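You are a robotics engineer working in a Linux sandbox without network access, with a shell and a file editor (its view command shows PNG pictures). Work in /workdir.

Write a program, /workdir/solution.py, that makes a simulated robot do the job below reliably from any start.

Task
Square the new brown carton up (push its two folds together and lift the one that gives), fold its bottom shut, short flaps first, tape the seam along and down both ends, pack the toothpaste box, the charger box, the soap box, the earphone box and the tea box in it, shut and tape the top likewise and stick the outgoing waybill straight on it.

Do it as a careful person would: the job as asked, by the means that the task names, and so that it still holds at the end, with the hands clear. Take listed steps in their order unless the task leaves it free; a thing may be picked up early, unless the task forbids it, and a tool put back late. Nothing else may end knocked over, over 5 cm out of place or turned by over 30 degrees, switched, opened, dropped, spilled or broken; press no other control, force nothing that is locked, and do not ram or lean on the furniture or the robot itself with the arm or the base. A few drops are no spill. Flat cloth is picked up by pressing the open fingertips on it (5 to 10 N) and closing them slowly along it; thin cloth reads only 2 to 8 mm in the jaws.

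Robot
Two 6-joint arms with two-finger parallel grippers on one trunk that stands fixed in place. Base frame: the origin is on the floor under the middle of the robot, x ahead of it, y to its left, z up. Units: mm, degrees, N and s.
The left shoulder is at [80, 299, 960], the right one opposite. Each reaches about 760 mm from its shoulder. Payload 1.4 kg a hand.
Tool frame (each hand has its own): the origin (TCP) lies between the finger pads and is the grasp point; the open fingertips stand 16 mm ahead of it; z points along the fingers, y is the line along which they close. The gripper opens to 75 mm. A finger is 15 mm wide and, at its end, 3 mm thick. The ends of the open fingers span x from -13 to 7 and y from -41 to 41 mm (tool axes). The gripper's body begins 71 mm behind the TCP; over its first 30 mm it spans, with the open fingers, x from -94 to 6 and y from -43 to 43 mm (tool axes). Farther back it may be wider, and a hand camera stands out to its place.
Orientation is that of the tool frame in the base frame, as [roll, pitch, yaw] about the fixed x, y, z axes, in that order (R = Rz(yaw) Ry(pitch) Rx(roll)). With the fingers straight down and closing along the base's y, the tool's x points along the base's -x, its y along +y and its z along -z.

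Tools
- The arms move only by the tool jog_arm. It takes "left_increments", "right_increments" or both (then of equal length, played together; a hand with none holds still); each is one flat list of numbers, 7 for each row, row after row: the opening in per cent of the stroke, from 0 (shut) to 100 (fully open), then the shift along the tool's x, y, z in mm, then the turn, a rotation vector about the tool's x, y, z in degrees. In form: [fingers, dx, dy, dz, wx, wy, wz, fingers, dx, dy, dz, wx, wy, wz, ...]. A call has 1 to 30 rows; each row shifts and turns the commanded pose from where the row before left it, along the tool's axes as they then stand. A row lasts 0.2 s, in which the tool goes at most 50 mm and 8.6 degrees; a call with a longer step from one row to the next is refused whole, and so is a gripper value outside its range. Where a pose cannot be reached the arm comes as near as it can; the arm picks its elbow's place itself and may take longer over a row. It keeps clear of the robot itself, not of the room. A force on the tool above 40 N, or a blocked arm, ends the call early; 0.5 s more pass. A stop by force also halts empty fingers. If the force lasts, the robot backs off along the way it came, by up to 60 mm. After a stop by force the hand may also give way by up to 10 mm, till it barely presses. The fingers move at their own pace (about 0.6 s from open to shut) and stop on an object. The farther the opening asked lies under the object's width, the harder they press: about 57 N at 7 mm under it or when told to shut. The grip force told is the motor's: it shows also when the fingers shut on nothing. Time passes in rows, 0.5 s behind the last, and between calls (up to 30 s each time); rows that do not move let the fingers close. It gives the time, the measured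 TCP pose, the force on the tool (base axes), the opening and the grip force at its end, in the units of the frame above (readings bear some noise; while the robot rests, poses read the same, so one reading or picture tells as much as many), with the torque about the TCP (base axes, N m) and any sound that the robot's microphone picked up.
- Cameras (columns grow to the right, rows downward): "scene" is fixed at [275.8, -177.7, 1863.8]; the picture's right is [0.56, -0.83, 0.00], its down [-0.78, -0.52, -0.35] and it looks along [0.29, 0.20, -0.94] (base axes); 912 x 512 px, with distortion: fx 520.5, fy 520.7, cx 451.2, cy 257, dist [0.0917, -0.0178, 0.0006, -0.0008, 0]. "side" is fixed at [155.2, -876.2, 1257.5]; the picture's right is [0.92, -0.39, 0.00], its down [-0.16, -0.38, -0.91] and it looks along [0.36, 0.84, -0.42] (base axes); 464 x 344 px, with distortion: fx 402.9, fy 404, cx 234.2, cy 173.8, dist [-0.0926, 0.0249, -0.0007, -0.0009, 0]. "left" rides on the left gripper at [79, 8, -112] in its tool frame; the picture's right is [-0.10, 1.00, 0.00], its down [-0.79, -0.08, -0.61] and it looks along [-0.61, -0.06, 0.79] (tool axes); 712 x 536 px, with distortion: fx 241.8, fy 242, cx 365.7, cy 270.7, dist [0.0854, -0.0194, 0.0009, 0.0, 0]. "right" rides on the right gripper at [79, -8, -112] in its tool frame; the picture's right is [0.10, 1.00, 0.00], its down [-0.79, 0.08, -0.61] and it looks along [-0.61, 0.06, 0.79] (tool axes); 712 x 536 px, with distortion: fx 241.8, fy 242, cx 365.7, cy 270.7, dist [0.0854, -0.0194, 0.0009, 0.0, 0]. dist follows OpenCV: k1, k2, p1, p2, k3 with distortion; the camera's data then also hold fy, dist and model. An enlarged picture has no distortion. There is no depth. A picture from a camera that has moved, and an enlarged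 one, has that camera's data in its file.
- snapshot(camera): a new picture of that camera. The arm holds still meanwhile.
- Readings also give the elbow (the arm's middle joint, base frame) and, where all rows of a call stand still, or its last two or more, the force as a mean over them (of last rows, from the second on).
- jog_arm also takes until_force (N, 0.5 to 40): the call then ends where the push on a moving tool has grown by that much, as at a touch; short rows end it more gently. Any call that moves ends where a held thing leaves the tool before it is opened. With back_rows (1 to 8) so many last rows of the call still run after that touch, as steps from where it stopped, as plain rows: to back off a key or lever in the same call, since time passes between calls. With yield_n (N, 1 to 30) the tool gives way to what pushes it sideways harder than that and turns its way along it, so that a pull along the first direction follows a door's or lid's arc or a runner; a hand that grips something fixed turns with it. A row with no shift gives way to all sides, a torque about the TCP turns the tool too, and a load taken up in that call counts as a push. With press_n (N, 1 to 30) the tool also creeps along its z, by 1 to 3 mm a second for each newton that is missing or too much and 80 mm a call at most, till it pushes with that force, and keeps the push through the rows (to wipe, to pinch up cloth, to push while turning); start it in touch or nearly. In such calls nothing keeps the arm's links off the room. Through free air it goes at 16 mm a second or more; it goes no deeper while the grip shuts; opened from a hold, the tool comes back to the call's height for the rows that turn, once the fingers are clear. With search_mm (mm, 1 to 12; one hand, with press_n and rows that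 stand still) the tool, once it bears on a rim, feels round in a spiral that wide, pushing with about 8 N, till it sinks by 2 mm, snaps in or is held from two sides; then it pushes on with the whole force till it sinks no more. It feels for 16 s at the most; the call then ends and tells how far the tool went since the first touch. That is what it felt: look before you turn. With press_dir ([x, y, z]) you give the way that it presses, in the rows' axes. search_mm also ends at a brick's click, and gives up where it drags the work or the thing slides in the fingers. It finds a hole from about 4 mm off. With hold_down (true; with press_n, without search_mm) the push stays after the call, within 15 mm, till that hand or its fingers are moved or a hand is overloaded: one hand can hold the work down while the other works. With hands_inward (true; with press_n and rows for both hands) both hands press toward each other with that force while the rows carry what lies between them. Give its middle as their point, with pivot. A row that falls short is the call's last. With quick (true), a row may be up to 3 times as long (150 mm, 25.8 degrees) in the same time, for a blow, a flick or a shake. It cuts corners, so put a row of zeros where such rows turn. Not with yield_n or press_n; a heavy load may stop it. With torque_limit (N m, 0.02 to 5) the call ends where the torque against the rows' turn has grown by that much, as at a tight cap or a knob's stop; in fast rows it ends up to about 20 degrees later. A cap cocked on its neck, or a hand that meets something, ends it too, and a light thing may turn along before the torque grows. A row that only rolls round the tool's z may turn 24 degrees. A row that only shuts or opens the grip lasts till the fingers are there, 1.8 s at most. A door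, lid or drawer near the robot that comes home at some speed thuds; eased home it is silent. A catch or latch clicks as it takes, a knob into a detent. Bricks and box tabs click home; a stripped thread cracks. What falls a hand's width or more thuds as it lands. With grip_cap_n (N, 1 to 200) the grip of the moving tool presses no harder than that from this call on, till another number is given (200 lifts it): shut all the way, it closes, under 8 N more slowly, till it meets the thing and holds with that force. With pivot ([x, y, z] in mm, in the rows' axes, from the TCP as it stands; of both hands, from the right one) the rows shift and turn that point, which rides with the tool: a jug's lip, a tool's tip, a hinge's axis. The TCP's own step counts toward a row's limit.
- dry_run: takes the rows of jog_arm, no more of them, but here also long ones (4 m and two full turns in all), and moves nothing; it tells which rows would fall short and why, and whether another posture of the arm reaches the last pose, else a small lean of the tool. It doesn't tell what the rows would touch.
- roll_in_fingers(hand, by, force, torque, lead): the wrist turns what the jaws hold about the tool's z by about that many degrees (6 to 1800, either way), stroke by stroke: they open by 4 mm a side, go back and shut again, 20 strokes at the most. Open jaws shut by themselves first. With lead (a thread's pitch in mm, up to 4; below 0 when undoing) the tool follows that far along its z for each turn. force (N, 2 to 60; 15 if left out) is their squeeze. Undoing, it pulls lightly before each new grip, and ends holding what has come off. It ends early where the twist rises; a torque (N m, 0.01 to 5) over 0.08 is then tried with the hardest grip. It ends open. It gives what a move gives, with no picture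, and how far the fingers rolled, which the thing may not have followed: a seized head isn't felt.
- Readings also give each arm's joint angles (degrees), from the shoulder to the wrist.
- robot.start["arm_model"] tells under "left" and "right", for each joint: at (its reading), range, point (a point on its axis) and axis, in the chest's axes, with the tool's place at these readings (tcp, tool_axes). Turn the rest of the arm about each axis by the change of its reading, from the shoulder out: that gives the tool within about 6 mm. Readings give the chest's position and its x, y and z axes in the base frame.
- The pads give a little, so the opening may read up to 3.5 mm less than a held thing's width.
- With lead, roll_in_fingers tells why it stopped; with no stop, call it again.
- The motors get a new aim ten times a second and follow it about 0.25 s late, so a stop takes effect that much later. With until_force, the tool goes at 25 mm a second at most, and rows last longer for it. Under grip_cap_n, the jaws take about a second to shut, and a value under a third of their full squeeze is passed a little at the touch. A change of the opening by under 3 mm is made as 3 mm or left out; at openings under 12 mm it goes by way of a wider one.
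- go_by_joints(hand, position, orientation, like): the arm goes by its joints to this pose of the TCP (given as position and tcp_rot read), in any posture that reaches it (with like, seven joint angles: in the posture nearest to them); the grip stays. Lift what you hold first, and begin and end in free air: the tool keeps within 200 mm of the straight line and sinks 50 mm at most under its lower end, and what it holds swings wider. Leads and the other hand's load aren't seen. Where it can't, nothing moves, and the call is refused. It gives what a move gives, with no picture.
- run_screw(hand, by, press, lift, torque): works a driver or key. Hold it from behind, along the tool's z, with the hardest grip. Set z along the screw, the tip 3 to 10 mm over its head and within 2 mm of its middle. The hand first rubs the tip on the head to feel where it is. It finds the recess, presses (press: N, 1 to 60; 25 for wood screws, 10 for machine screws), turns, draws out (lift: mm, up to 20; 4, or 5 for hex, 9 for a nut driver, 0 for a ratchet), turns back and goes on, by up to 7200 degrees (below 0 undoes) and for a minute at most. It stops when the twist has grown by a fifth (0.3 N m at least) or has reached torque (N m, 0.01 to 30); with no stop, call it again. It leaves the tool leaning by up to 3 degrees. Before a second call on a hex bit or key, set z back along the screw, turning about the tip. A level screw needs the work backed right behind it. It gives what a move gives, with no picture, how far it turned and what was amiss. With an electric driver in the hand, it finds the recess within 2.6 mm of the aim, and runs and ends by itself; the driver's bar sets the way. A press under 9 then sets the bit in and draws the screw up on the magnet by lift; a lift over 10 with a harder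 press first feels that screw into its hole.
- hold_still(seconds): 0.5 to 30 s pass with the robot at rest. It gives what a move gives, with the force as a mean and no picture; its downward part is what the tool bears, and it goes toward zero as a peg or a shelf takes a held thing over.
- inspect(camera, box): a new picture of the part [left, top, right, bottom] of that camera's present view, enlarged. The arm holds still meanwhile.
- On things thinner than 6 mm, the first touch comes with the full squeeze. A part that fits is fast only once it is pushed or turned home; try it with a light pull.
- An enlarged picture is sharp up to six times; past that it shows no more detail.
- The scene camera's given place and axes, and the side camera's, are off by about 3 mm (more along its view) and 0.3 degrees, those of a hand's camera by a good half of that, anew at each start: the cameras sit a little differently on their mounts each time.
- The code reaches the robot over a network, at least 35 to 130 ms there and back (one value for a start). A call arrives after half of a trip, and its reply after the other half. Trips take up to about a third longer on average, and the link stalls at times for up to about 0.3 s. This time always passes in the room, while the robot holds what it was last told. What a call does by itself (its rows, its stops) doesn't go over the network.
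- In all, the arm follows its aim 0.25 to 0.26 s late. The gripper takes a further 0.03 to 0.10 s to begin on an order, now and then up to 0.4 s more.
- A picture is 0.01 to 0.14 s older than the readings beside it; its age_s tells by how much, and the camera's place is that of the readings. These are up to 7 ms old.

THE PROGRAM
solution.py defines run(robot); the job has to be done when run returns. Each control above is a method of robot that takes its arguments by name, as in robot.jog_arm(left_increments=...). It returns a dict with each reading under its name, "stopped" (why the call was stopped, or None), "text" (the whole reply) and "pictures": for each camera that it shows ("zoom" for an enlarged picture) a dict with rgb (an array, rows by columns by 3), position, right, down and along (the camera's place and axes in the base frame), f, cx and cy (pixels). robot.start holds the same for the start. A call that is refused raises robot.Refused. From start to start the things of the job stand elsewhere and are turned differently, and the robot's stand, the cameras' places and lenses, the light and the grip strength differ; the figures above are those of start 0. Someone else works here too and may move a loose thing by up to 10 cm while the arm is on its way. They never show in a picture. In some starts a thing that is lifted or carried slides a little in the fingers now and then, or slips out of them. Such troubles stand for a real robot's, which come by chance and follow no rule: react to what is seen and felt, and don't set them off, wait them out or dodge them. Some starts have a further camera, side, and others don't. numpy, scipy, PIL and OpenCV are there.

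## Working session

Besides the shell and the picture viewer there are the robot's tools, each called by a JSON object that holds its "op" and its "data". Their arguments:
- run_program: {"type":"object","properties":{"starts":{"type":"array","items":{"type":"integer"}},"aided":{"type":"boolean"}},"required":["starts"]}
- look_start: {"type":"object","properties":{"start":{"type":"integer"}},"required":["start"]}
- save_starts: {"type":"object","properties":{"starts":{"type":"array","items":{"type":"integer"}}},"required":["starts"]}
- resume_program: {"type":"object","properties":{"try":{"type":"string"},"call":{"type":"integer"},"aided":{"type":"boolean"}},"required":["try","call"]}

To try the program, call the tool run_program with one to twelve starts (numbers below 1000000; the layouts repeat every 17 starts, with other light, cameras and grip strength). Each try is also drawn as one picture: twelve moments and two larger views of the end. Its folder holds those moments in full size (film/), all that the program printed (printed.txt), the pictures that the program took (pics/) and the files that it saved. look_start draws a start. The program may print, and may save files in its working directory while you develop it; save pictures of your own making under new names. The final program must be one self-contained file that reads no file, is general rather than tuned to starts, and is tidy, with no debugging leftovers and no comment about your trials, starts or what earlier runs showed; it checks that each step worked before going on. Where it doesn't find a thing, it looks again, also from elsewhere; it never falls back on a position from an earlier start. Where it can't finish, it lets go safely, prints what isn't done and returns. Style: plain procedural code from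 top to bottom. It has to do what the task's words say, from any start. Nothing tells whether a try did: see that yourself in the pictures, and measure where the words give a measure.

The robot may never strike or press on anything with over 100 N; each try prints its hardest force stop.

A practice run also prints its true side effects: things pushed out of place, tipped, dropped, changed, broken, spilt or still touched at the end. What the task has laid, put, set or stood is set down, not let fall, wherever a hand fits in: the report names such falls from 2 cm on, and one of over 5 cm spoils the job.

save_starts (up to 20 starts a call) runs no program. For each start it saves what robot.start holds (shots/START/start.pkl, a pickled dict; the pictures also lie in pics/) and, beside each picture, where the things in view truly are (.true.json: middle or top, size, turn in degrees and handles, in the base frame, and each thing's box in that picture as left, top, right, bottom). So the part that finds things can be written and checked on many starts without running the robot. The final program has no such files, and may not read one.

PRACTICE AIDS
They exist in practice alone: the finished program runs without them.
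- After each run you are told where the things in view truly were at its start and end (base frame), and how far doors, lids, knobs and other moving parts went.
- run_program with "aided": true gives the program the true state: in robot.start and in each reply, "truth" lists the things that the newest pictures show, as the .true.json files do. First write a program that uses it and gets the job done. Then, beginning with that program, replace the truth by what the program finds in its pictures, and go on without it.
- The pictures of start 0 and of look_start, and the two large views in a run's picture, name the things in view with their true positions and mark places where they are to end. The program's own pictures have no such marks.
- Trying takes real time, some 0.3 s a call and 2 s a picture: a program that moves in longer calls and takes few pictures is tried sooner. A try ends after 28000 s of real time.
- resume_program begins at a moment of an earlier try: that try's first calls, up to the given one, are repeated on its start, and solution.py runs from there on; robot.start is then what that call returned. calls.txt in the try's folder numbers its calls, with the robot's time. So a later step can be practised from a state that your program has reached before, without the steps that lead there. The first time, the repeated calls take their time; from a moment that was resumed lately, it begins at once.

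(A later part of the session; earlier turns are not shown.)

```bash
cd /workdir && cat src/a_base.py src/b_arm.py src/c_carton.py src/c_room.py
```

```text
"""Squares up a carton, tapes its bottom, packs five boxes, tapes its top and labels it.

Units are mm, degrees and N. A pose is a 4 x 4 matrix in the base frame.
"""
import cv2
import numpy as np
from scipy.optimize import least_squares
from scipy.spatial.transform import Rotation

HANDS = ('left', 'right')
SIDE = {'left': 1.0, 'right': -1.0}
X, Y, Z = np.eye(3)
STATE = {}
ARM = {}


# ---------------------------------------------------------------- geometry

def rot(axis, degrees):
    a = np.asarray(axis, float) / np.linalg.norm(axis)
    k = np.array([[0, -a[2], a[1]], [a[2], 0, -a[0]], [-a[1], a[0], 0]])
    return np.eye(3) + sin(degrees) * k + (1 - cos(degrees)) * k @ k


def sin(degrees):
    return np.sin(np.radians(degrees))


def cos(degrees):
    return np.cos(np.radians(degrees))


def wrap(degrees, period=360):
    return (degrees + period / 2) % period - period / 2


def heading(vector):
    return np.degrees(np.arctan2(vector[1], vector[0]))


def unit(vector):
    return vector / (np.linalg.norm(vector, axis=-1, keepdims=True) + 1e-12)


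def pose(position, turn=np.eye(3)):
    T = np.eye(4)
    T[:3, :3], T[:3, 3] = turn, position
    return T


def shift(x=0.0, y=0.0, z=0.0):
    return pose([x, y, z])


def inv(T):
    return pose(-T[:3, :3].T @ T[:3, 3], T[:3, :3].T)


def xf(T, points):
    return np.asarray(points) @ T[:3, :3].T + T[:3, 3]


def to_vector(R):
    return np.degrees(Rotation.from_matrix(R).as_rotvec())


def from_vector(w):
    return Rotation.from_rotvec(np.radians(w)).as_matrix()


def axes(z, y):
    """The rotation with this z axis whose y axis lies as near to y as it can."""
    z = unit(np.asarray(z, float))
    y = unit(y - z * (y @ z))
    return np.array([np.cross(y, z), y, z]).T


def lean(towards=0.0, tilt=0.0, spin=0.0):
    """Fingers tilted from straight down towards a heading, then spun about their own axis."""
    return rot(Z, towards) @ rot(Y, -tilt) @ np.diag([-1.0, 1, -1]) @ rot(Z, spin)


def placed(point, turn, at):
    """The pose with this rotation that brings its own point `at` to `point`."""
    return pose(np.asarray(point, float) - turn @ at, turn)


def blend(A, B, t, at=np.zeros(3)):
    turn = A[:3, :3] @ from_vector(to_vector(A[:3, :3].T @ B[:3, :3]) * t)
    return placed(xf(A, at) * (1 - t) + xf(B, at) * t, turn, at)


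def rows_between(A, B, step, turn):
    angle = np.degrees(np.arccos(np.clip((np.sum(A[:3, :3] * B[:3, :3]) - 1) / 2, -1, 1)))
    return max(np.linalg.norm(B[:3, 3] - A[:3, 3]) / step, angle / turn)


def block(middle, yaw, size):
    """An obstacle: its middle, its axes and its half sizes."""
    return np.array(middle, float), rot(Z, yaw), np.array(size) / 2


def fail(why):
    raise RuntimeError(why)


# ---------------------------------------------------------------- the arms' model

LOW = np.array([-148.0, -88, 28, -88, 2, -118])
HIGH = np.array([173.0, 118, 170, 88, 178, 118])
UPRIGHT = np.array([0.0, 0, 90, 0, 90, 0])
STIFFNESS = np.radians([80.0, 80, 80, 10, 10, 10])      # N m per degree
FRICTION = np.array([0.22, 0.78, 0.62, 0.72, 0.5, 0.4])  # degrees by which a joint trails
TIP = np.array([-3.0, 0, 16])


def joint_lines(hand):
    s, y = SIDE[hand], 300 * SIDE[hand]
    points = np.array([[60, y, 960], [80, y, 960], [80, y, 1224], [325, y, 1284], [399, y, 1284], [434.3, y, 1284]])
    lines = np.array([[0, 0, -s], [0, 1, 0], [0, 1, 0], [0, 1, 0], [0, 0, s], [-s, 0, 0]])
    cross = np.array([np.cross(a, np.eye(3)).T for a in lines])
    return points, lines, cross, pose([565.3, y, 1240], rot(Y, 90))


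JOINTS = {hand: joint_lines(hand) for hand in HANDS}


def links(hand, q):
    """How each link has moved from the upright posture, and the tool's pose; q may be many."""
    points, _, cross, tool = JOINTS[hand]
    t = np.radians(np.asarray(q) - UPRIGHT)[..., None, None]
    M = np.zeros(t.shape[:-2] + (4, 4))
    M[..., :3, :3] = np.eye(3) + np.sin(t) * cross + (1 - np.cos(t)) * (cross @ cross)
    M[..., :3, 3] = points - (M[..., :3, :3] @ points[:, :, None])[..., 0]
    M[..., 3, 3] = 1
    for j in range(1, 6):
        M[..., j, :, :] = M[..., j - 1, :, :] @ M[..., j, :, :]
    return M, M[..., 5, :, :] @ tool


def levers(hand, q):
    """The tool's pose, and a point on each joint's axis and its direction."""
    points, lines = JOINTS[hand][:2]
    M, T = links(hand, q)
    return T, (M[:, :3, :3] @ points[:, :, None])[..., 0] + M[:, :3, 3], (M[:, :3, :3] @ lines[:, :, None])[..., 0]


def torques(hand, q, loads):
    """Joint torques with which points of the tool exert these forces."""
    T, points, lines = levers(hand, q)
    return sum((np.sum(lines * np.cross(xf(T, at) - points, force), 1) / 1000 for force, at in loads), np.zeros(6))


def tool_pose(hand, q, errors=None):
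    """Where the tool truly is at these joint readings, given the arm's calibrated errors."""
    errors = ARM[hand]['errors'] if errors is None else errors
    T, _, lines = levers(hand, q + errors[:6])
    return pose(T[:3, 3], from_vector(errors[6:9] @ lines[3:]) @ T[:3, :3])


def posture(hand, T):
    """The joint angles at which an ideal arm has its tool at T; T may be many. Out of reach, the elbow is straight."""
    side, R = SIDE[hand], T[..., :3, :3]
    x, y, z = np.moveaxis(T[..., :3, 3] + R @ [-44, 0, -166.3] - [60, 300 * side, 960], -1, 0)
    swing = np.arctan2(y, x)[..., None]
    ahead = np.cos(swing) * R[..., 0, :] + np.sin(swing) * R[..., 1, :]
    across = np.cos(swing) * R[..., 1, :] - np.sin(swing) * R[..., 0, :]
    pitch = wrap(np.degrees(np.arctan2(-R[..., 2, 2], ahead[..., 2])) - 45) + 45
    out, up = np.hypot(x, y) - 20 - 74 * cos(pitch), z + 74 * sin(pitch)
    bend = np.degrees(np.arccos(np.clip((out ** 2 + up ** 2 - 264 ** 2 - 252.24 ** 2) / (2 * 264 * 252.24), -1, 1)))
    shoulder = np.degrees(np.arctan2(out, up) - np.arctan2(252.24 * sin(bend), 264 + 252.24 * cos(bend)))
    return np.stack([-side * np.degrees(swing[..., 0]), shoulder, bend + 13.76, pitch - shoulder - bend + 76.24,
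                     90 + side * np.degrees(np.arcsin(np.clip(across[..., 2], -1, 1))),
                     -side * np.degrees(np.arctan2(across[..., 0], across[..., 1]))], -1)


def solve(hand, T):
    """The joint readings that truly bring the tool to T."""
    ideal = T
    for _ in range(3):
        q = posture(hand, ideal) - ARM[hand]['errors'][:6]
        ideal = pose(T[:3, 3], links(hand, q + ARM[hand]['errors'][:6])[1][:3, :3] @ tool_pose(hand, q)[:3, :3].T @ T[:3, :3])
    return q


def margin(q):
    """How far the joints stay from their limits; q may be many."""
    return np.minimum(q - LOW, HIGH - q).min(-1)


def eased(hand, T, tip=TIP):
    """The pose T, with the fingers leaned away from the shoulder about their tips as far as the wrist needs; T may be many."""
    poses, angles = np.reshape(T, (-1, 4, 4)), np.arange(0, 25, 3)
    tips = poses[:, :3] @ np.r_[tip, 1]
    pivots = unit(np.cross(tips - JOINTS[hand][0][0], Z))
    tries = np.array([poses] * len(angles))
    tries[..., :3, :3] = [from_vector(pivots * angle) @ poses[:, :3, :3] for angle in angles]
    tries[..., :3, 3] = tips - tries[..., :3, :3] @ tip
    best = np.argmax(np.minimum(margin(posture(hand, tries)), 14) - angles[:, None] / 20, 0)
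    return tries[best, np.arange(len(poses))].reshape(np.shape(T))


def lifted(hand, by, T=None):
    """The pose so far above T, or else above the hand's present aim."""
    return eased(hand, shift(z=by) @ (ARM[hand]['aim'] if T is None else T))


# ---------------------------------------------------------------- keeping clear

def hand_balls(gap):
    """Balls (x, y, z, radius in the tool frame) that fill the fingers, the gripper, its camera and the wrist."""
    balls = [(x, y, z, 22) for x in (-74, -44, -14) for y in (-24, 24) for z in (-92, -116)]
    balls += [(x, y, z, 9) for x in (-87, -1) for y in (-36, 36) for z in (-78, -96)]
    balls += [(79, 0, -118, 22), (50, 0, -122, 12), (20, 0, -126, 12), (-44, 0, -140, 38), (-44, 0, -170, 42)]
    for z in (12, 0, -14, -28, -44, -60):
        r = max(4, 1.5 + 0.13 * (16 - z))
        for x in np.arange(7 - r, r - 13 - 0.9 * (12 - z), -1.7 * r):
            balls += [(x, side * (gap / 2 + r - 2), z, r) for side in (-1, 1)]
    return np.array(balls, float)


def arm_balls(hand, q, gap, held=None):
    """For each posture the balls' middles, then their radii, and the leeway that the fingertips get."""
    M, T = links(hand, np.atleast_2d(q))
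    tool = hand_balls(gap) if held is None else np.r_[hand_balls(gap), held]
    points = JOINTS[hand][0]
    parts = [(T, tool[:, :3]), (M[:, 3], points[4:5] + 64 * Z), (M[:, 2], np.linspace(points[2], points[3], 6)),
             (M[:, 1], np.linspace(points[1], points[2], 5)[2:4])]
    middles = np.concatenate([p @ F[:, :3, :3].transpose(0, 2, 1) + F[:, None, :3, 3] for F, p in parts], 1)
    leeway = np.zeros(middles.shape[1])
    leeway[:len(hand_balls(gap))] = np.clip(34 - 0.45 * (16 - hand_balls(gap)[:, 2]), 0, None)
    return middles.astype('f4'), np.r_[tool[:, 3], 37, np.full(8, 42.0)], leeway


def as_obstacle(hand, q, gap, held=None):
    middles, radii, _ = arm_balls(hand, q, gap, held)
    keep = (radii > 11) | (np.arange(len(radii)) % 5 == 0)
    return middles[:, keep].reshape(-1, 3), np.tile(np.maximum(radii[keep], 10), len(middles))


def clearance(hand, q, blocks, gap, held=None, other=None, working=False):
    """For each posture, how far the arm and what it holds stay from the blocks and the other arm."""
    middles, radii, leeway = arm_balls(hand, q, gap, held)
    far = np.full(middles.shape[:2], 1e3, 'f4')
    for middle, turn, half in blocks:
        x, y, z = np.abs((middles - np.float32(middle)) @ np.float32(turn)).transpose(2, 0, 1) - np.float32(half)[:, None, None]
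        outside = np.sqrt(np.maximum(x, 0) ** 2 + np.maximum(y, 0) ** 2 + np.maximum(z, 0) ** 2)
        far = np.minimum(far, outside + np.minimum(np.maximum(np.maximum(x, y), z), 0))
    if other is not None:
        squares = (middles ** 2).sum(2)[..., None] - 2 * middles @ other[0].T + (other[0] ** 2).sum(1)
        far = np.minimum(far, (np.sqrt(np.maximum(squares, 0)) - other[1]).min(2) - 15)
    return (far - radii + leeway * working).min(1)


def rate(hand, ways, blocks, gap, held=None, other=None):
    """For each way, a row of tool poses, the least of its joints' margin and its clearance."""
    q = posture(hand, np.array(ways))
    score = 1.5 * margin(q).min(1)
    for k in range(q.shape[1]):
        good = score > 0
        if good.any():
            score[good] = np.minimum(score[good], clearance(hand, q[good, k], blocks, gap, held, other, True))
    return score


def other_hand(hand):
    return HANDS[hand == 'left']


def other_arm(hand):
    other = other_hand(hand)
    return as_obstacle(other, joints(other), finger_gap(other), ARM[other]['held'])


def route(hand, start, end, blocks, gap, room=28):
    """Postures from start to end between which the joints can move evenly without touching anything."""
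    other, held = other_arm(hand), ARM[hand]['held']
    weights = np.array([7, 7, 6, 4, 3, 1.5])

    def far(q):
        return clearance(hand, q, blocks, gap, held, other)

    def length(step):
        return np.linalg.norm(step * weights, axis=-1)

    def free(a, b):
        q = np.linspace(a, b, int(length(b - a) / 15) + 2)
        need = np.minimum(ends[0] + 0.08 * length(q - start), ends[1] + 0.08 * length(q - end)) - 3
        return (far(q) >= np.minimum(room, need)).all()

    ends = far(np.array([start, end]))
    if free(start, end):
        return [start, end]
    chance = np.random.default_rng(1)
    t = chance.random((600, 1))
    vias = start * (1 - t) + end * t + chance.normal(size=(600, 6)) * chance.uniform(4, 35, (600, 1))
    vias = np.clip(vias, LOW + 5, HIGH - 5)
    vias = vias[far(vias) > room]
    outward, inward = [], []
    for via in vias[np.argsort(length(vias - start) + length(vias - end))][:200]:
        out, home = free(start, via), free(via, end)
        if out and home:
            return [start, via, end]
        outward += [via] * bool(out)
        inward += [via] * bool(home)
    for a in outward[:14]:
        for b in inward[:14]:
            if free(a, b):
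                return [start, a, b, end]
    return route(hand, start, end, blocks, gap, room / 2) if room > 10 else fail(f'no clear way for the {hand} arm')


# ---------------------------------------------------------------- moving

def note(reply):
    if 'left_position' in reply:
        STATE['reply'] = reply
    STATE['heard'] += [line for line in reply.get('text', '').split('\n') if line.startswith('heard')]
    return reply


def reading(hand):
    reply = STATE['reply']
    return pose(reply[hand + '_position'], Rotation.from_euler('xyz', reply[hand + '_tcp_rot'], degrees=True).as_matrix())


def joints(hand):
    return posture(hand, reading(hand))


def where(hand):
    return tool_pose(hand, joints(hand))


def finger_gap(hand):
    return STATE['reply'][hand + '_finger_gap']


def take_stock(hand):
    """Makes the place where the arm stands its aim, as the robot does after a stop."""
    ARM[hand].update(sent=reading(hand), q=joints(hand), aim=where(hand), force=np.zeros(3), way=np.zeros(6), trim=np.zeros(6))


def begin(robot):
    STATE.update({'robot': robot, 'heard': [], 'whole': {}, 'table colour': {}, 'scene error': np.zeros(6)})
    note(robot.start if 'left_position' in robot.start else robot.hold_still(seconds=0.5))
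    for hand in HANDS:
        ARM[hand] = dict(errors=np.zeros(12), opening=100.0, point=TIP, weight=[], held=None)
        take_stock(hand)


def command(hand, q, force=np.zeros(3)):
    """The pose to ask of the soft arm so that it reaches q and exerts this force there."""
    arm = ARM[hand]
    arm['way'] = np.clip(arm['way'] + (q - arm['q']) / 0.15, -1, 1)
    arm['q'], arm['force'] = q, force
    give = torques(hand, q, arm['weight'] + [(force, arm['point'])]) / STIFFNESS
    return links(hand, np.clip(q + give + FRICTION * arm['way'] + arm['trim'], LOW + 0.5, HIGH - 0.5))[1]


def send(tracks, openings=None, **options):
    """Plays rows of commanded poses, for one hand or both. Tells whether they all ran."""
    last = {hand: ARM[hand]['sent'] for hand in tracks}
    rows = []
    for k in range(len(next(iter(tracks.values())))):
        parts = int(max(rows_between(last[hand], tracks[hand][k], 49, 8.4) for hand in tracks)) + 1
        rows += [{hand: blend(last[hand], tracks[hand][k], (i + 1) / parts) for hand in tracks} for i in range(parts)]
        last = rows[-1]
    for hand, opening in (openings or {}).items():
        ARM[hand]['opening'] = float(opening)
    for first in range(0, len(rows), 30):
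        increments = {hand + '_increments': [] for hand in tracks}
        for row in rows[first:first + 30]:
            for hand, T in row.items():
                step = inv(ARM[hand]['sent']) @ T
                increments[hand + '_increments'] += [ARM[hand]['opening'], *step[:3, 3].tolist(), *to_vector(step[:3, :3]).tolist()]
                ARM[hand]['sent'] = T
        reply = note(STATE['robot'].jog_arm(**increments, **options))
        if reply['stopped'] or 'out of reach' in reply['text']:
            print('cut short:', reply['stopped'] or [line for line in reply['text'].split('\n') if 'out of reach' in line])
            for hand in tracks:
                take_stock(hand)
            return False
    return True


def follow(step=25, turn=6, openings=None, **ways):
    """Moves the hands together in straight lines through their stations: poses, or (pose, force to exert)."""
    ways = {hand: way if isinstance(way, list) else [way] for hand, way in ways.items()}
    tracks = {hand: [] for hand in ways}
    for k in range(max(map(len, ways.values()))):
        goals = {hand: way[min(k, len(way) - 1)] for hand, way in ways.items()}
        goals = {hand: goal if isinstance(goal, tuple) else (goal, np.zeros(3)) for hand, goal in goals.items()}
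        rows = int(max(max(rows_between(ARM[hand]['aim'], T, step, turn), np.linalg.norm(force - ARM[hand]['force']) * 4 / step)
                       for hand, (T, force) in goals.items())) + 1
        for hand, (T, force) in goals.items():
            arm = ARM[hand]
            before = arm['force']
            for t in np.arange(1, rows + 1) / rows:
                q = solve(hand, blend(arm['aim'], T, t, arm['point']))
                if margin(q) < -4:
                    for moved in ways:
                        take_stock(moved)
                    fail(f'the {hand} arm cannot reach {T[:3, 3].round()}')
                tracks[hand].append(command(hand, q, before * (1 - t) + np.asarray(force) * t))
            arm['aim'] = T
    return send(tracks, openings)


def travel(hand, T, blocks, opening=None):
    """Takes the hand to T through free air, by a way that keeps clear of the blocks and the other arm."""
    arm = ARM[hand]
    end = solve(hand, T)
    if margin(end) < -1:
        fail(f'the {hand} arm cannot reach {T[:3, 3].round()}')
    way = route(hand, arm['q'], end, blocks, max(finger_gap(hand), 0.75 * (opening or 0)))
    pace = (38, 6.5) if arm['held'] is None else (28, 5)
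    track = []
    arm['trim'] = arm['trim'] * bool(arm['weight'])
    for a, b in zip(way, way[1:]):
        poses = links(hand, np.linspace(a, b, 21))[1]
        rows = int(20 * max(rows_between(A, B, *pace) for A, B in zip(poses, poses[1:]))) + 1
        track += [command(hand, q) for q in np.linspace(a, b, rows + 1)[1:]]
    arm['aim'] = T
    return send({hand: track}, None if opening is None else {hand: opening})


def fingers(rows=3, **openings):
    return send({hand: [ARM[hand]['sent']] * rows for hand in openings}, openings)


def off_aim(hand):
    """How far the hand's working point stands from where it should."""
    arm = ARM[hand]
    return xf(where(hand), arm['point']) - xf(arm['aim'], arm['point'])


def trim(hand, against=None, gain=1.0, turning=True):
    """Learns from the readings how far the arm stays off its aim, except along what it presses against."""
    arm = ARM[hand]
    free = arm['aim'] if turning else shift(*-off_aim(hand)) @ where(hand)
    free = free if against is None else pose(against * (off_aim(hand) @ against)) @ free
    error = solve(hand, free) - joints(hand)
    arm['trim'] = np.clip(arm['trim'] + gain * error, -7, 7)
    return error


def relax(hand):
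    ARM[hand]['trim'] = np.zeros(6)


def settle(*hands, within=1.5):
    """Corrects the hands, in free air, until they stand where they should."""
    for _ in range(3):
        off = [hand for hand in hands if np.linalg.norm(off_aim(hand)) > within]
        if not off:
            return
        for hand in off:
            error = trim(hand)
            ARM[hand]['way'] = np.where(np.abs(error) > 0.12, np.sign(error), ARM[hand]['way'])
        send({hand: [command(hand, ARM[hand]['q'], ARM[hand]['force'])] for hand in off})


def wait(seconds):
    note(STATE['robot'].hold_still(seconds=seconds))




# ---------------------------------------------------------------- the carton's model
# Its frame lies in its middle: x along the long walls, z towards the end that is being worked on.
# Walls and flaps are numbered short +x, short -x, long +y, long -y; flaps 4 to 7 are at the other end.

TABLE = 750.0
LENGTH, WIDTH, BOARD, FLAP = 220.0, 150.0, 3.5, 75.5
HALF_HEIGHT = (47.0, 47.0, 50.5, 50.5)
HALF_SPAN = (WIDTH / 2, WIDTH / 2, LENGTH / 2, LENGTH / 2)
LID = 54.0


def carton(T, corner=90.0, flaps=np.zeros(8)):
    return dict(pose=T, corner=corner, flaps=np.array(flaps, float))


def with_folds(box, flaps, fold):
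    folds = box['flaps'].copy()
    folds[list(flaps)] = fold
    return {**box, 'flaps': folds}


def wall_frame(k, corner=90.0):
    """In the middle of a wall's inner face: x along the wall, y outward."""
    half_turn = pose(np.zeros(3), rot(Z, 180 * (k % 2)))
    if k < 2:
        return half_turn @ pose(LENGTH / 2 * X, rot(Z, corner - 180))
    return half_turn @ pose(rot(Z, corner) @ X * WIDTH / 2)


def flap_frame(k, fold, corner=90.0):
    """In the middle of a flap's crease, on its inner face: x along the crease, y outward, z to its edge."""
    end = pose(np.zeros(3), rot(Y, 180 * (k // 4)))
    return wall_frame(k % 4, corner) @ end @ pose(HALF_HEIGHT[k % 4] * Z, rot(X, fold))


def panels(box):
    """The four walls and eight flaps, as blocks."""
    found = []
    for k in range(4):
        T = box['pose'] @ wall_frame(k, box['corner'])
        found.append((xf(T, Y * BOARD / 2), T[:3, :3], np.array([HALF_SPAN[k], BOARD / 2, HALF_HEIGHT[k]])))
    for k in range(8):
        T = box['pose'] @ flap_frame(k, box['flaps'][k], box['corner'])
        found.append((xf(T, [0, BOARD / 2, FLAP / 2]), T[:3, :3], np.array([HALF_SPAN[k % 4] - 2.5, BOARD / 2, FLAP / 2])))
    return found


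CUBE = np.array([[i, j, k] for i in (-1, 1) for j in (-1, 1) for k in (-1, 1)], float)


def corners(blocks):
    return np.array([middle + (CUBE * half) @ turn.T for middle, turn, half in blocks])


def set_down(box, spot, turn, lift=0.0):
    """The carton turned thus, with its middle over the spot and its lowest point `lift` over the table."""
    lowest = corners(panels({**box, 'pose': pose(np.zeros(3), turn)}))[..., 2].min()
    return {**box, 'pose': pose([spot[0], spot[1], TABLE + lift - lowest], turn)}


def on_face(frame, turn, at, tip):
    """The tool pose with this rotation whose fingertip rests on a panel's outer face, at its point (x, z)."""
    reach = np.abs(frame[:3, 1] @ turn) @ [7.5, 2.5, 0]
    return placed(xf(frame, [at[0], BOARD + reach, at[1]]), turn, tip)


# ---------------------------------------------------------------- the room

# A thing's parts: where they lie in its frame, their length, width and top, and their colour beside the table's.
SHAPES = {
    'toothpaste box': [dict(at=(0, 0), size=(145, 40, 34), colour=(-0.42, 0.06, -0.1))],
    'charger box': [dict(at=(0, 0), size=(75, 52, 34), colour=(0.14, 0.08, 0.25))],
    'soap box': [dict(at=(0, 0), size=(80, 52, 30), colour=(0.56, 0.24, -0.25))],
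    'earphone box': [dict(at=(0, 0), size=(72, 50, 28), colour=(0.14, 0.09, -0.95))],
    'tea box': [dict(at=(0, 0), size=(68, 50, 40), colour=(-0.25, -0.28, -0.25))],
    'gun': [dict(at=(0, 0), size=(130, 22, 43), colour=(-0.22, 0.46, -0.4)),
            dict(at=(124.5, 27.4), size=(108, 108, 52), colour=(0.58, -0.5, -0.25), round=True),
            dict(at=(124.5, 27.4), size=(76, 76, 54), colour=(-0.2, 0.45, -0.35), round=True)],
    'feeder': [dict(at=(0, 0), size=(105, 118, 75), colour=(0.1, 0.17, -0.95)),
               dict(at=(-36, 0), size=(94, 60, 75), colour=(0.14, 0.08, 0.2))],
}
GUN_HEAD = dict(at=(160, -18), size=(168, 60, 52))
BOXES = [name for name in SHAPES if name.endswith('box')]
WEIGHTS = {'gun': (3.3, (115, 10, 23)), **{name: (0.7, (0, 0, 17)) for name in BOXES}}
THINGS = {}
PARKED = {hand: pose([200, 300 * SIDE[hand], 1010], lean()) for hand in HANDS}
ROOM = [block([21, 0, 798], 0, [300, 900, 100]), block([6, 0, 813], 0, [300, 900, 100]), block([-50, 0, 1300], 0, [70, 70, 900]),
        block([60, 300, 920], 0, [100, 100, 160]), block([60, -300, 920], 0, [100, 100, 160]),
        block([700, 0, TABLE - 50], 0, [1100, 3000, 100])]
ANYTHING = block([700, 0, TABLE], 0, [1100, 3000, 156])


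def bulk(name, T):
    """The blocks that a thing fills when it lies at T."""
    parts = SHAPES[name][:2] + [GUN_HEAD] * (name == 'gun')
    return [(xf(T, [*part['at'], part['size'][2] / 2]), T[:3, :3], np.array(part['size']) / 2) for part in parts]


def surroundings(*but):
    """Everything that an arm has to keep clear of, but for the things named."""
    blocks = ROOM + STATE['walls'] + [part for name, T in THINGS.items() if name not in but for part in bulk(name, T)]
    return blocks if 'carton' in but else blocks + panels(STATE['carton'])


def apart(blocks, others):
    """How far upright blocks stay from other ones, seen from above; below zero where they overlap."""
    gaps = [1e3]
    for middle, turn, half in blocks:
        for other_middle, other_turn, other_half in others:
            ways = np.r_[turn.T[:2], other_turn.T[:2]]
            gaps.append((np.abs(ways @ (middle - other_middle)) - np.abs(ways @ turn) @ half - np.abs(ways @ other_turn) @ other_half).max())
    return min(gaps)


def room_for(blocks):
    return apart(blocks, [part for name, T in THINGS.items() for part in bulk(name, T)])


def choose(what, options, scores):
    best = int(np.argmax(scores))
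    if 'enter' not in what: print(what, round(scores[best]), options[best] if np.ndim(options[best]) < 2 else best)
    if scores[best] < -2:
        fail(f'no room to {what}')
    return options[best]


def park(hand, opening=None):
    travel(hand, PARKED[hand], surroundings(), opening)


def bring(poses, opening):
    """Takes both hands to their poses, first the one whose place is the freer."""
    first, second = sorted(poses, key=lambda hand: -clearance(hand, solve(hand, poses[hand]), [], 40, None, other_arm(hand))[0])
    if clearance(first, solve(first, poses[first]), [], 40, None, other_arm(first))[0] < 15:
        park(second)
    for hand in (first, second):
        travel(hand, poses[hand], surroundings(), opening[hand] if isinstance(opening, dict) else opening)
    settle(*poses)
```

```bash
cd /workdir && cat src/d_see.py src/e_find.py
```

```text
# ---------------------------------------------------------------- pictures

CAMERA_AT = np.array([79.0, 0, -112])
TABLE_GREEN = np.array([-0.19, -0.17])
SIGHT = unit(np.array([-0.26, 0, 1]))


def take_view(camera, picture):
    place = pose(picture['position'], np.array([picture['right'], picture['down'], picture['along']]).T)
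    lens = np.array([[picture['f'], 0, picture['cx']], [0, picture.get('fy', picture['f']), picture['cy']], [0, 0, 1]])
    view = dict(camera=camera, rgb=picture['rgb'], lens=lens, dist=np.array(picture.get('dist', np.zeros(5)), float), place=place,
                arms=[as_obstacle(hand, joints(hand), finger_gap(hand), ARM[hand]['held']) for hand in HANDS if hand != camera])
    if camera in HANDS:
        view.update(q=joints(camera), gap=finger_gap(camera), place=inv(reading(camera)) @ place)
    return view


def look(camera, point=None, radius=200):
    """A new picture; enlarged about a point, if one is given."""
    robot, whole = STATE['robot'], STATE['whole'].get(camera)
    if camera in HANDS:
        wait(0.6)
    if point is not None and whole is not None:
        whole = {**whole, 'q': joints(camera)} if camera in HANDS else whole
        size = np.array(whole['rgb'].shape[1::-1])
        half = radius * whole['lens'][0, 0] / np.linalg.norm(view_pose(whole)[:3, 3] - point) * size / size[1]
        middle = np.clip(project(whole, point)[0], half, size - half)
        if (half < size / 2).all():
            box = np.r_[middle - half, middle + half].astype(int).tolist()
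            return take_view(camera, note(robot.inspect(camera=camera, box=box))['pictures']['zoom'])
    STATE['whole'][camera] = take_view(camera, note(robot.snapshot(camera=camera))['pictures'][camera])
    return STATE['whole'][camera]


def view_pose(view):
    if view['camera'] in HANDS:
        return tool_pose(view['camera'], view['q']) @ pose(ARM[view['camera']]['errors'][9:]) @ view['place']
    error = STATE['scene error']
    return pose(view['place'][:3, 3] + error[:3], from_vector(error[3:]) @ view['place'][:3, :3])


def project(view, points):
    """The pixels at which points are seen; far outside the picture for those that lie beside or behind the camera."""
    x, y, z = xf(inv(view_pose(view)), np.reshape(points, (-1, 3))).T
    ahead = z > 0.5 * np.hypot(x, y)
    x, y = x / np.where(ahead, z, 1e9), y / np.where(ahead, z, 1e9)
    r, (k1, k2, p1, p2, _) = x * x + y * y, view['dist']
    grow = 1 + k1 * r + k2 * r * r
    flat = np.c_[x * grow + 2 * p1 * x * y + p2 * (r + 2 * x * x), y * grow + 2 * p2 * x * y + p1 * (r + 2 * y * y), np.ones(len(x))]
    return np.where(ahead[:, None], flat @ view['lens'][:2].T, -1e4)


def sight_lines(view, pixels):
    """The directions, in the camera's axes, in which these pixels look."""
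    if len(pixels) == 0:
        return np.zeros((0, 3))
    flat = cv2.undistortPoints(np.array(pixels, float).reshape(-1, 1, 2), view['lens'], view['dist'])[:, 0]
    return unit(np.c_[flat, np.ones(len(flat))])


def on_plane(view, pixels, height):
    T = view_pose(view)
    rays = sight_lines(view, pixels) @ T[:3, :3].T
    return T[:3, 3] + rays * (height - T[2, 3]) / np.minimum(rays[:, 2:], -1e-3)


def sample(view, image, points, outside=0):
    """What an image that goes with this view shows at points in space, laid out in rows and columns."""
    pixels = project(view, points).reshape(points.shape[:2] + (2,)).astype('f4')
    return cv2.remap(image.astype('f4'), pixels, None, cv2.INTER_LINEAR, borderValue=(outside,) * 3)


def grid(frame, xs, ys):
    return xf(frame, np.stack(np.meshgrid(xs, ys, [0.0], indexing='ij'), -1)[:, :, 0])


def tint(view):
    """For each pixel, how much redder, bluer and brighter it is than the table, as logarithms."""
    if 'tint' not in view:
        red, green, blue = np.log(cv2.GaussianBlur(view['rgb'].astype('f4'), (0, 0), 0.8) + 4).transpose(2, 0, 1)
        colour = np.dstack([red - green, blue - green, green])
        if view['camera'] not in STATE['table colour']:
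            seen = sample(view, colour, grid(shift(z=TABLE), np.arange(330, 620, 6), np.arange(-500, 500, 6))).reshape(-1, 3)
            seen = seen[(seen[:, 2] > 3.9) & (np.abs(seen[:, :2] - TABLE_GREEN).max(1) < 0.14)]
            alike = (np.abs(seen[::8, None, :2] - seen[:, :2]).max(2) < 0.025)
            STATE['table colour'][view['camera']] = np.median(seen[alike[np.argmax(alike.sum(1))]], 0)
        view['tint'] = (colour - STATE['table colour'][view['camera']]).transpose(2, 0, 1)
    return view['tint']


def is_table(view, within=0.11):
    red, blue, light = tint(view)
    return (np.hypot(red, blue) < within) & (light > -1.1)


def is_brown(view):
    red, blue, light = tint(view)
    return (red > 0.18) & (blue < -0.08) & (np.abs(red - blue - 0.58) < 0.25) & (light > -1.6)


def grow(mask, by):
    """Widens a mask by so many pixels, or narrows it."""
    disc = cv2.getStructuringElement(cv2.MORPH_ELLIPSE, (2 * abs(by) + 1,) * 2)
    return (cv2.dilate if by > 0 else cv2.erode)(mask.astype('u1'), disc) > 0


def patches(mask, least):
    """The connected parts of a mask that have at least so many pixels, the largest first."""
    _, labels, stats, _ = cv2.connectedComponentsWithStats(mask.astype('u1'), connectivity=4)
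    return [labels == k for k in 1 + np.argsort(-stats[1:, 4]) if stats[k, 4] >= least]


def outline(view, inside, thing, most=160):
    """Sight lines along the border of `inside`, where it runs between the thing and the bare table."""
    table = np.any(patches(grow(is_table(view), -1), inside.size / 100) + [np.zeros_like(inside)], 0)
    border = grow(inside, 1) & ~grow(inside, -1) & grow(table, 4) & grow(thing, 3)
    pixels = np.argwhere(border)[:, ::-1]
    return view, sight_lines(view, np.random.default_rng(0).permutation(pixels)[:most])


def ray_gaps(outlines, blocks):
    """By how much each sight line misses the blocks; below zero, how deep it runs through them."""
    places = [view_pose(view) for view, _ in outlines]
    origins = np.concatenate([np.tile(T[:3, 3], (len(lines), 1)) for T, (_, lines) in zip(places, outlines)])
    rays = np.concatenate([lines @ T[:3, :3].T for T, (_, lines) in zip(places, outlines)])
    middles, turns, halves = map(np.array, zip(*blocks))
    along, one, two = rays @ turns, [1, 2, 0], [2, 0, 1]
    reach = halves[:, None, one] * np.abs(along[..., two]) + halves[:, None, two] * np.abs(along[..., one])
    gaps = np.abs(np.cross((origins - middles[:, None]) @ turns, along)) - reach
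    return (gaps / np.sqrt(np.maximum(1 - along ** 2, 1e-6))).max(2).min(0)


def fit(gaps, guess, leeway, scales=(12, 4, 1.5)):
    """The values near the guess that make the gaps small, outliers aside, and the gaps that remain."""
    guess, leeway = np.array(guess, float), np.array(leeway, float)

    def errors(change, scale):
        miss = gaps(guess + change * leeway) / scale
        return np.r_[np.sign(miss) * np.sqrt(np.log1p(miss ** 2)) / 3, change]

    change = np.zeros(len(guess))
    for scale in scales:
        change = least_squares(errors, change, args=(scale,), ftol=1e-3, xtol=1e-3, max_nfev=15).x
    return guess + change * leeway, gaps(guess + change * leeway)


def viewpoints(hand, target, distances, blocks):
    """Hand poses, and their postures, that show the target from these distances."""
    turns = [lean(towards, tilt, towards - yaw) for towards in range(-180, 180, 30) for tilt in range(0, 61, 15)
             for yaw in range(-90, 91, 30) if tilt or not towards]
    poses = np.array([placed(target - distance * turn @ SIGHT, turn, CAMERA_AT) for turn in turns for distance in distances])
    poses = poses[(margin(posture(hand, poses)) > 10) & (poses[:, 0] @ np.r_[CAMERA_AT, 1] > min(target[0] - 90, 230))]
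    if len(poses):
        poses = poses[clearance(hand, posture(hand, poses), blocks, 75, ARM[hand]['held'], other_arm(hand)) > 30]
    return poses, posture(hand, poses)


# ---------------------------------------------------------------- finding the things

def flat_carton(x, y, seam):
    return set_down(carton(np.eye(4), 2.0), (x, y), rot(Z, seam) @ rot(X, -90))


def carton_outline(view, box, leeway):
    """The outline of the brown patches that lie where the carton is expected."""
    expected = np.zeros(view['rgb'].shape[:2], 'u1')
    for middle, turn, half in panels(box):
        pixels = project(view, middle + (CUBE * (half + leeway)) @ turn.T)
        if (pixels[:, 0] > -1e4).all():
            cv2.fillConvexPoly(expected, cv2.convexHull(pixels.astype('i4')), 1)
    return outline(view, tint(view)[0] - tint(view)[1] > 0.28, is_brown(view) & (expected > 0))


def spot_flat_carton(view):
    """Where the large brown sheet lies, and the heading of its length."""
    points = grid(shift(z=TABLE + 8), np.arange(100, 800, 4), np.arange(-450, 450, 4))
    brown = grow(grow(grow(sample(view, is_brown(view), points) > 0.5, 2), -14), 12)
    for patch in patches(brown, 2500)[:1]:
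        (x, y), (a, b), angle = cv2.minAreaRect(points[patch][:, :2].astype('f4'))
        spot = [x, y, (angle + 45) % 90 + 45]
        seen = [carton_outline(view, flat_carton(*spot), 50)]
        spot, gaps = fit(lambda p: ray_gaps(seen, panels(flat_carton(*p))), spot, [50, 50, 10], (25, 8, 3))
        if (np.abs(gaps) < 4).sum() > 70:
            return spot
    return None


def seam_heading(box):
    return heading(box['pose'][:3, 0])


def fit_carton(views, flaps, corner, leeway):
    """The carton that best explains its outline in these views, and the share of the outline that it explains."""
    box = STATE['carton']
    tilt = rot(Z, -seam_heading(box)) @ box['pose'][:3, :3]
    seen = [carton_outline(view, box, leeway + 30) for view in views]

    def model(values):
        return set_down(with_folds({**box, 'corner': values[3]}, flaps, values[4:]), values[:2], rot(Z, values[2]) @ tilt)

    best = 0, box
    for offset in ((0, 0), (1, 0), (0, 1), (-1, 0), (0, -1)):
        if best[0] < 0.88 and sum(len(lines) for _, lines in seen) > 40:
            guess = np.r_[box['pose'][:2, 3] + leeway * np.array(offset), seam_heading(box), box['corner'], box['flaps'][list(flaps)]]
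            values, gaps = fit(lambda p: ray_gaps(seen, panels(model(p))), guess,
                               np.r_[leeway, leeway, leeway / 3, corner, [15] * len(flaps)], (20, 7, 2.5))
            best = max(best, (np.mean(np.abs(gaps) < 3), model(values)), key=lambda found: found[0])
    return best


def find_carton(flaps=(), corner=1.0, leeway=30):
    """Corrects the carton's place, its corner angle and these flaps; while they do not fit its outline, looks from elsewhere too."""
    middle = STATE['carton']['pose'][:3, 3]
    for attempt, hands in enumerate(((), (), ('left',), HANDS)):
        views = []
        for hand in hands:
            views += look_from(hand, middle, (380, 420, 460), surroundings() + [block(middle, 0, [420, 420, 260])], attempt)
            park(hand)
        share, box = fit_carton(views + [look('scene', middle, 280 + 30 * attempt)], flaps, corner, leeway + 35 * attempt)
        print('  found', box['pose'][:2, 3].round(), round(seam_heading(box), 1), round(box['corner'], 1), box['flaps'].round(), round(share, 2))
        if share > 0.8 - 0.07 * attempt:
            STATE['carton'] = box
            return
    fail('the carton is not to be seen as it should stand')


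def carton_moved():
    """Tells whether the carton's outline has left its known place; if so, finds it again with the arms away."""
    box = STATE['carton']
    seen = carton_outline(look('scene', box['pose'][:3, 3], 280), box, 110)
    if len(seen[1]) < 25 or np.mean(np.abs(ray_gaps([seen], panels(box))) < 6) > 0.6:
        return False
    for hand in HANDS:
        follow(**{hand: shift(z=40) @ ARM[hand]['aim']})
        park(hand)
    find_carton(leeway=110)
    return True


def unhidden(view, points):
    """How much a view counts at each point: nothing where an arm is in the way, little where it looks askew."""
    T = view_pose(view)
    rays = unit(points - T[:3, 3])
    clear = np.ones(view['rgb'].shape[:2], 'u1')
    for middles, radii in view['arms']:
        sizes = (radii + 10) * view['lens'][0, 0] / np.linalg.norm(middles - T[:3, 3], axis=1)
        for pixel, size in zip(project(view, middles).astype(int).tolist(), sizes):
            cv2.circle(clear, pixel, int(size), 0, -1)
    weight = sample(view, clear, points) * rays[..., 2] ** 4
    if view['camera'] in HANDS:
        x, y, z = np.moveaxis(rays @ (T @ inv(view['place']))[:3, :3], -1, 0)
        between = (np.abs(y) < (view['gap'] / 2 - 6) / 160 * np.hypot(x, z)) & (x > -1.3 * z)
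        weight *= (x > -0.55 * z) | (np.abs(y) > (view['gap'] / 2 + 24) / 72 * np.abs(x)) | between
    else:
        weight *= points[..., 0] > 190
    return weight


def likeness(views, points, colour):
    """How much the views agree that this colour is seen at each point."""
    total, weights = 0, 0.05
    for view in views:
        weight = unhidden(view, points)
        seen = cv2.GaussianBlur(sample(view, tint(view).transpose(1, 2, 0), points), (0, 0), 1.2)
        spread = np.array([0.07, 0.06, 0.45]) + 0.3 * np.abs(colour)
        total, weights = total + weight * np.exp(-(((seen - colour) / spread) ** 2).sum(2) / 2), weights + weight
    return total / weights


def covers(part, points, margin=0):
    x, y = np.moveaxis(np.abs(points[..., :2] - part['at']), -1, 0)
    length, width = np.array(part['size'][:2]) / 2 + margin
    return np.hypot(x, y) < length if part.get('round') else (x < length) & (y < width)


def colour_matches(parts, views, middle, reach, yaws):
    """The places, each with its likeliest headings, where a thing's colours are seen best with bare table round them, and how well."""
    span = 4 * (max(abs(part['at'][0]) + part['size'][0] // 2 for part in parts) // 4 + 7)
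    xs, ys = (np.arange(m - r - span, m + r + span, 4.0) for m, r in zip(middle, reach))
    maps = [likeness(views, grid(shift(z=TABLE + part['size'][2]), xs, ys), part['colour']) for part in parts]
    maps.append(likeness(views, grid(shift(z=TABLE + 15), xs, ys), np.zeros(3)))
    points = grid(shift(z=TABLE + 30), xs, ys)
    free = (np.abs(points[..., :2] - middle) <= reach).all(2)
    for wall, turn, half in STATE['walls']:
        free &= (np.abs((points - wall) @ turn) > half + 20).any(2)
    scores = []
    for yaw in yaws:
        local = grid(pose(np.zeros(3), rot(Z, -yaw)), *[np.arange(-span, span + 1, 4)] * 2)
        masks = [covers(part, local, -4) & ~np.any([covers(top, local) for top in parts[k + 1:]] + [local[..., 2] > 0], 0)
                 for k, part in enumerate(parts)]
        masks.append(np.any([covers(part, local, 24) for part in parts], 0) & ~np.any([covers(part, local, 8) for part in parts], 0))
        means = [cv2.filter2D(image, -1, mask / mask.sum()) for image, mask in zip(maps, masks)]
        scores.append(free * np.prod(np.maximum(means, 0), 0) ** (1 / len(means)))
    scores, found = np.array(scores).reshape(len(yaws), -1), []
    points = points.reshape(-1, 3) - 30 * Z
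    for _ in range(3):
        near = np.linalg.norm(points - points[np.argmax(scores.max(0))], axis=1) < 50
        there = scores * near
        found += [(there[k].max(), pose(points[np.argmax(there[k])], rot(Z, yaws[k]))) for k in np.argsort(-there.max(1))[:6]]
        scores -= there
    return found


def rim(part):
    """Points along the edge of a part's top, and the directions that lead outward there."""
    length, width, height = part['size']
    if part.get('round'):
        outward = np.array([rot(Z, angle) @ X for angle in range(0, 360, 10)])
        points = outward * length / 2
    else:
        sides = [(s * X, Y, length, width) for s in (-1, 1)] + [(s * Y, X, width, length) for s in (-1, 1)]
        outward = np.repeat([side[0] for side in sides], 12, 0)
        points = np.array([out * far / 2 + t * along * wide for out, along, far, wide in sides for t in np.linspace(-0.44, 0.44, 12)])
    return points + [*part['at'], height], outward


NUDGES = [np.array([pose([step * x, step * y, 0], rot(Z, turn * w)) for x in range(-reach, reach + 1) for y in range(-reach, reach + 1) for w in range(-3, 4)])
          for step, turn, reach in ((2.5, 2.5, 6), (1.2, 1.2, 3), (0.5, 0.5, 3))]


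def sharpen(parts, T, views):
    """Shifts and turns a pose until the edges of the parts' tops lie on edges in the pictures. Tells also how well they do."""
    points, outward = map(np.concatenate, zip(*map(rim, parts)))
    weights = np.array([unhidden(view, xf(T, points)[None])[0] for view in views])
    weights *= weights.mean(1, keepdims=True) ** 2
    weights /= weights.sum(0) + 0.1 * weights.max() + 1e-9
    for nudges, across in zip(NUDGES, (2.4, 1.6, 1.2)):
        tries = T @ nudges
        sides = [(points + s * across * outward) @ tries[:, :3, :3].transpose(0, 2, 1) + tries[:, None, :3, 3] for s in (-1, 1)]
        edges = np.zeros(sides[0].shape[:2])
        for view, weight in zip(views, weights):
            if weight.mean() > 0.05:
                inside, outside = (sample(view, tint(view).transpose(1, 2, 0), side) for side in sides)
                edges += np.tanh(np.linalg.norm((inside - outside) * [6, 6, 2.5], axis=2)) * weight
        scores = np.sqrt(edges.reshape(len(tries), -1, 12).mean(2)).mean(1) ** 2
        T = tries[np.argmax(scores)]
    return scores.max(), T


def search(name, views, middle, reach, yaws):
    """The pose at which a thing's colours and edges are seen best, and how well."""
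    matches = colour_matches(SHAPES[name], views, middle, reach, yaws)
    found = [(colour, *sharpen(SHAPES[name], T, views)) for colour, T in matches if colour >= 0.6 * matches[0][0]]
    colour, edges, T = max(found, key=lambda match: match[0] * match[1] ** 2)
    STATE['parts'] = colour, edges
    return np.sqrt(colour * edges), T


def search_table(name, views):
    return search(name, views, (STATE['front'] + 270, 0), (300, 620), range(-90, 90, 12) if name in BOXES else range(-120, 121, 12))


def unknown_things(near):
    """What the arms keep clear of while they do not know what stands on the table."""
    return ROOM + [ANYTHING, block([near + 500, 0, TABLE], 0, [500, 3000, 560]),
                   block([500, 650, 1000], 0, [1500, 300, 1000]), block([100, 500, 1021], 0, [300, 110, 50])]


def calibrate(views, spot):
    """Finds the errors of the arms and of the scene camera with which all views agree on the flat carton."""
    def gaps(values):
        STATE['scene error'], ARM['left']['errors'], ARM['right']['errors'] = np.split(values[3:], [6, 18])
        return ray_gaps(seen, panels(flat_carton(*values[:3])))

    start = np.r_[spot, np.zeros(30)]
    leeway = np.r_[30, 30, 5, [3] * 3, [0.3] * 3, ([1.0] * 6 + [2.5] * 3 + [2, 2, 3]) * 2]
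    seen = [carton_outline(view, flat_carton(*spot), 45) for view in views]
    values, left = fit(gaps, start, leeway, (25, 8, 3, 1.5))
    if np.median(np.abs(left)) > 3:
        fail('the cameras do not agree on where the carton lies')
    for hand in HANDS:
        ARM[hand]['aim'] = tool_pose(hand, ARM[hand]['q'])
    return values[:3]


def find_room(views):
    """Finds the table's front edge, the wall with the door on the left, and the card that stands behind the carton."""
    xs, ys = np.arange(100, 1100, 4), np.arange(-500, 700, 4)
    points = grid(shift(z=TABLE), xs, ys)
    bare = likeness(views, points, np.zeros(3)) > 0.3
    front = xs[np.argmax(bare.sum(1) > 40)]
    left = ys[::-1][np.argmax(bare[(xs > front) & (xs < front + 600)].sum(0)[::-1] > 25)]
    STATE.update(front=front, left=left)
    STATE['walls'] = [block([500, left + 150, 1000], 0, [1500, 300, 1000]), block([front - 130, left, 1021], 0, [260, 120, 50])]
    x, y = STATE['carton']['pose'][:2, 3]
    solid = grow(grow(~bare & (points[..., 0] > x + 200) & (np.abs(points[..., 1] - y) < 420), -12), 12)
    foot = np.c_[xs[np.argmax(solid, 0)], ys][solid.any(0)]
    near, slope = np.median(foot[np.abs(foot[:, 1] - y) < 100, 0]), 0
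    (near, slope), gaps = fit(lambda p: foot[:, 0] - p[0] - p[1] * (foot[:, 1] - y), [near, slope], [100, 0.3], (20, 6))
    foot = foot[np.abs(gaps) < 15]
    card = pose(np.r_[(foot[0] + foot[-1]) / 2, TABLE], rot(Z, -np.degrees(np.arctan(slope))) @ rot(Y, 30))
    STATE['walls'].append((xf(card, [50, 0, 170]), card[:3, :3], np.array([50, np.linalg.norm(foot[-1] - foot[0]) / 2 + 10, 170])))


def tour(hand, middle, blocks):
    """Pictures of the flat carton from postures that differ as much as they can."""
    poses, q = viewpoints(hand, middle, (280, 330, 400), blocks)
    chosen = [int(np.argmax(margin(q)))]
    for _ in range(6):
        chosen.append(int(np.argmax(np.linalg.norm((q[:, None] - q[chosen]) * [2, 1.5, 1.5, 1, 1, 0.6], axis=2).min(1))))
    views = []
    for k in sorted(chosen, key=lambda k: q[k, 5]):
        travel(hand, poses[k], blocks)
        views.append(look(hand))
    return views


def look_from(hand, target, distances, blocks, choice=0):
    """A picture of the target from as straight above as the arm easily gets, or from a lesser choice of place."""
    poses, q = viewpoints(hand, target, distances, blocks)
    if len(poses) == 0:
        return []
    steep = -(poses[:, :3, :3] @ SIGHT)[:, 2]
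    order = np.argsort(np.abs(q - ARM[hand]['q']).max(1) / 300 - steep - np.minimum(margin(q), 25) / 200)
    travel(hand, poses[order[7 * choice % len(order)]], blocks)
    return [look(hand)]


def look_round(views, blocks):
    """Adds pictures from the hands of those parts of the table that the arms hid from the scene camera."""
    points = grid(shift(z=TABLE + 35), STATE['front'] + np.arange(-20, 460, 10), np.arange(-540, STATE['left'] - 30, 10))
    tried = np.zeros(points.shape[:2], bool)
    for _ in range(7):
        unseen = (np.max([unhidden(view, points) for view in views], 0) < 0.5) & ~tried
        depth = cv2.distanceTransform(np.pad(unseen, 1).astype('u1'), cv2.DIST_L2, 3)[1:-1, 1:-1]
        if depth.max() < 2.9:
            break
        target = points.reshape(-1, 3)[np.argmax(depth)]
        tried |= np.linalg.norm(points - target, axis=2) < 50
        views += look_from(HANDS[int(target[1] < 0)], target, (340, 290), blocks + [ANYTHING])


def survey():
    """Calibrates arms and cameras on the flat carton, and finds everything on the table."""
    for hand in HANDS:
        travel(hand, PARKED[hand], unknown_things(330), 100)
    for _ in range(3):
        whole = look('scene')
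        spot = spot_flat_carton(whole)
        if spot is not None:
            break
    else:
        fail('the flat carton is not to be seen')
    blocks, middle = unknown_things(spot[0]), np.r_[spot[:2], TABLE]
    close, wide = [look('scene', middle, 240)], [whole]
    for hand in HANDS:
        close += tour(hand, middle, blocks)
        travel(hand, PARKED[hand], blocks)
    STATE['carton'] = flat_carton(*calibrate(close, spot))
    find_room(wide + close)
    look_round(wide, ROOM + STATE['walls'])
    find_room(wide + close)
    scores = {}
    for name in SHAPES:
        scores[name], THINGS[name] = search_table(name, wide)
    print('survey', *[round(score, 2) for score in scores.values()])
    for name in SHAPES:
        if scores[name] < 0.5:
            find_thing(name, HANDS[name not in BOXES])
    for hand in HANDS:
        park(hand)
```

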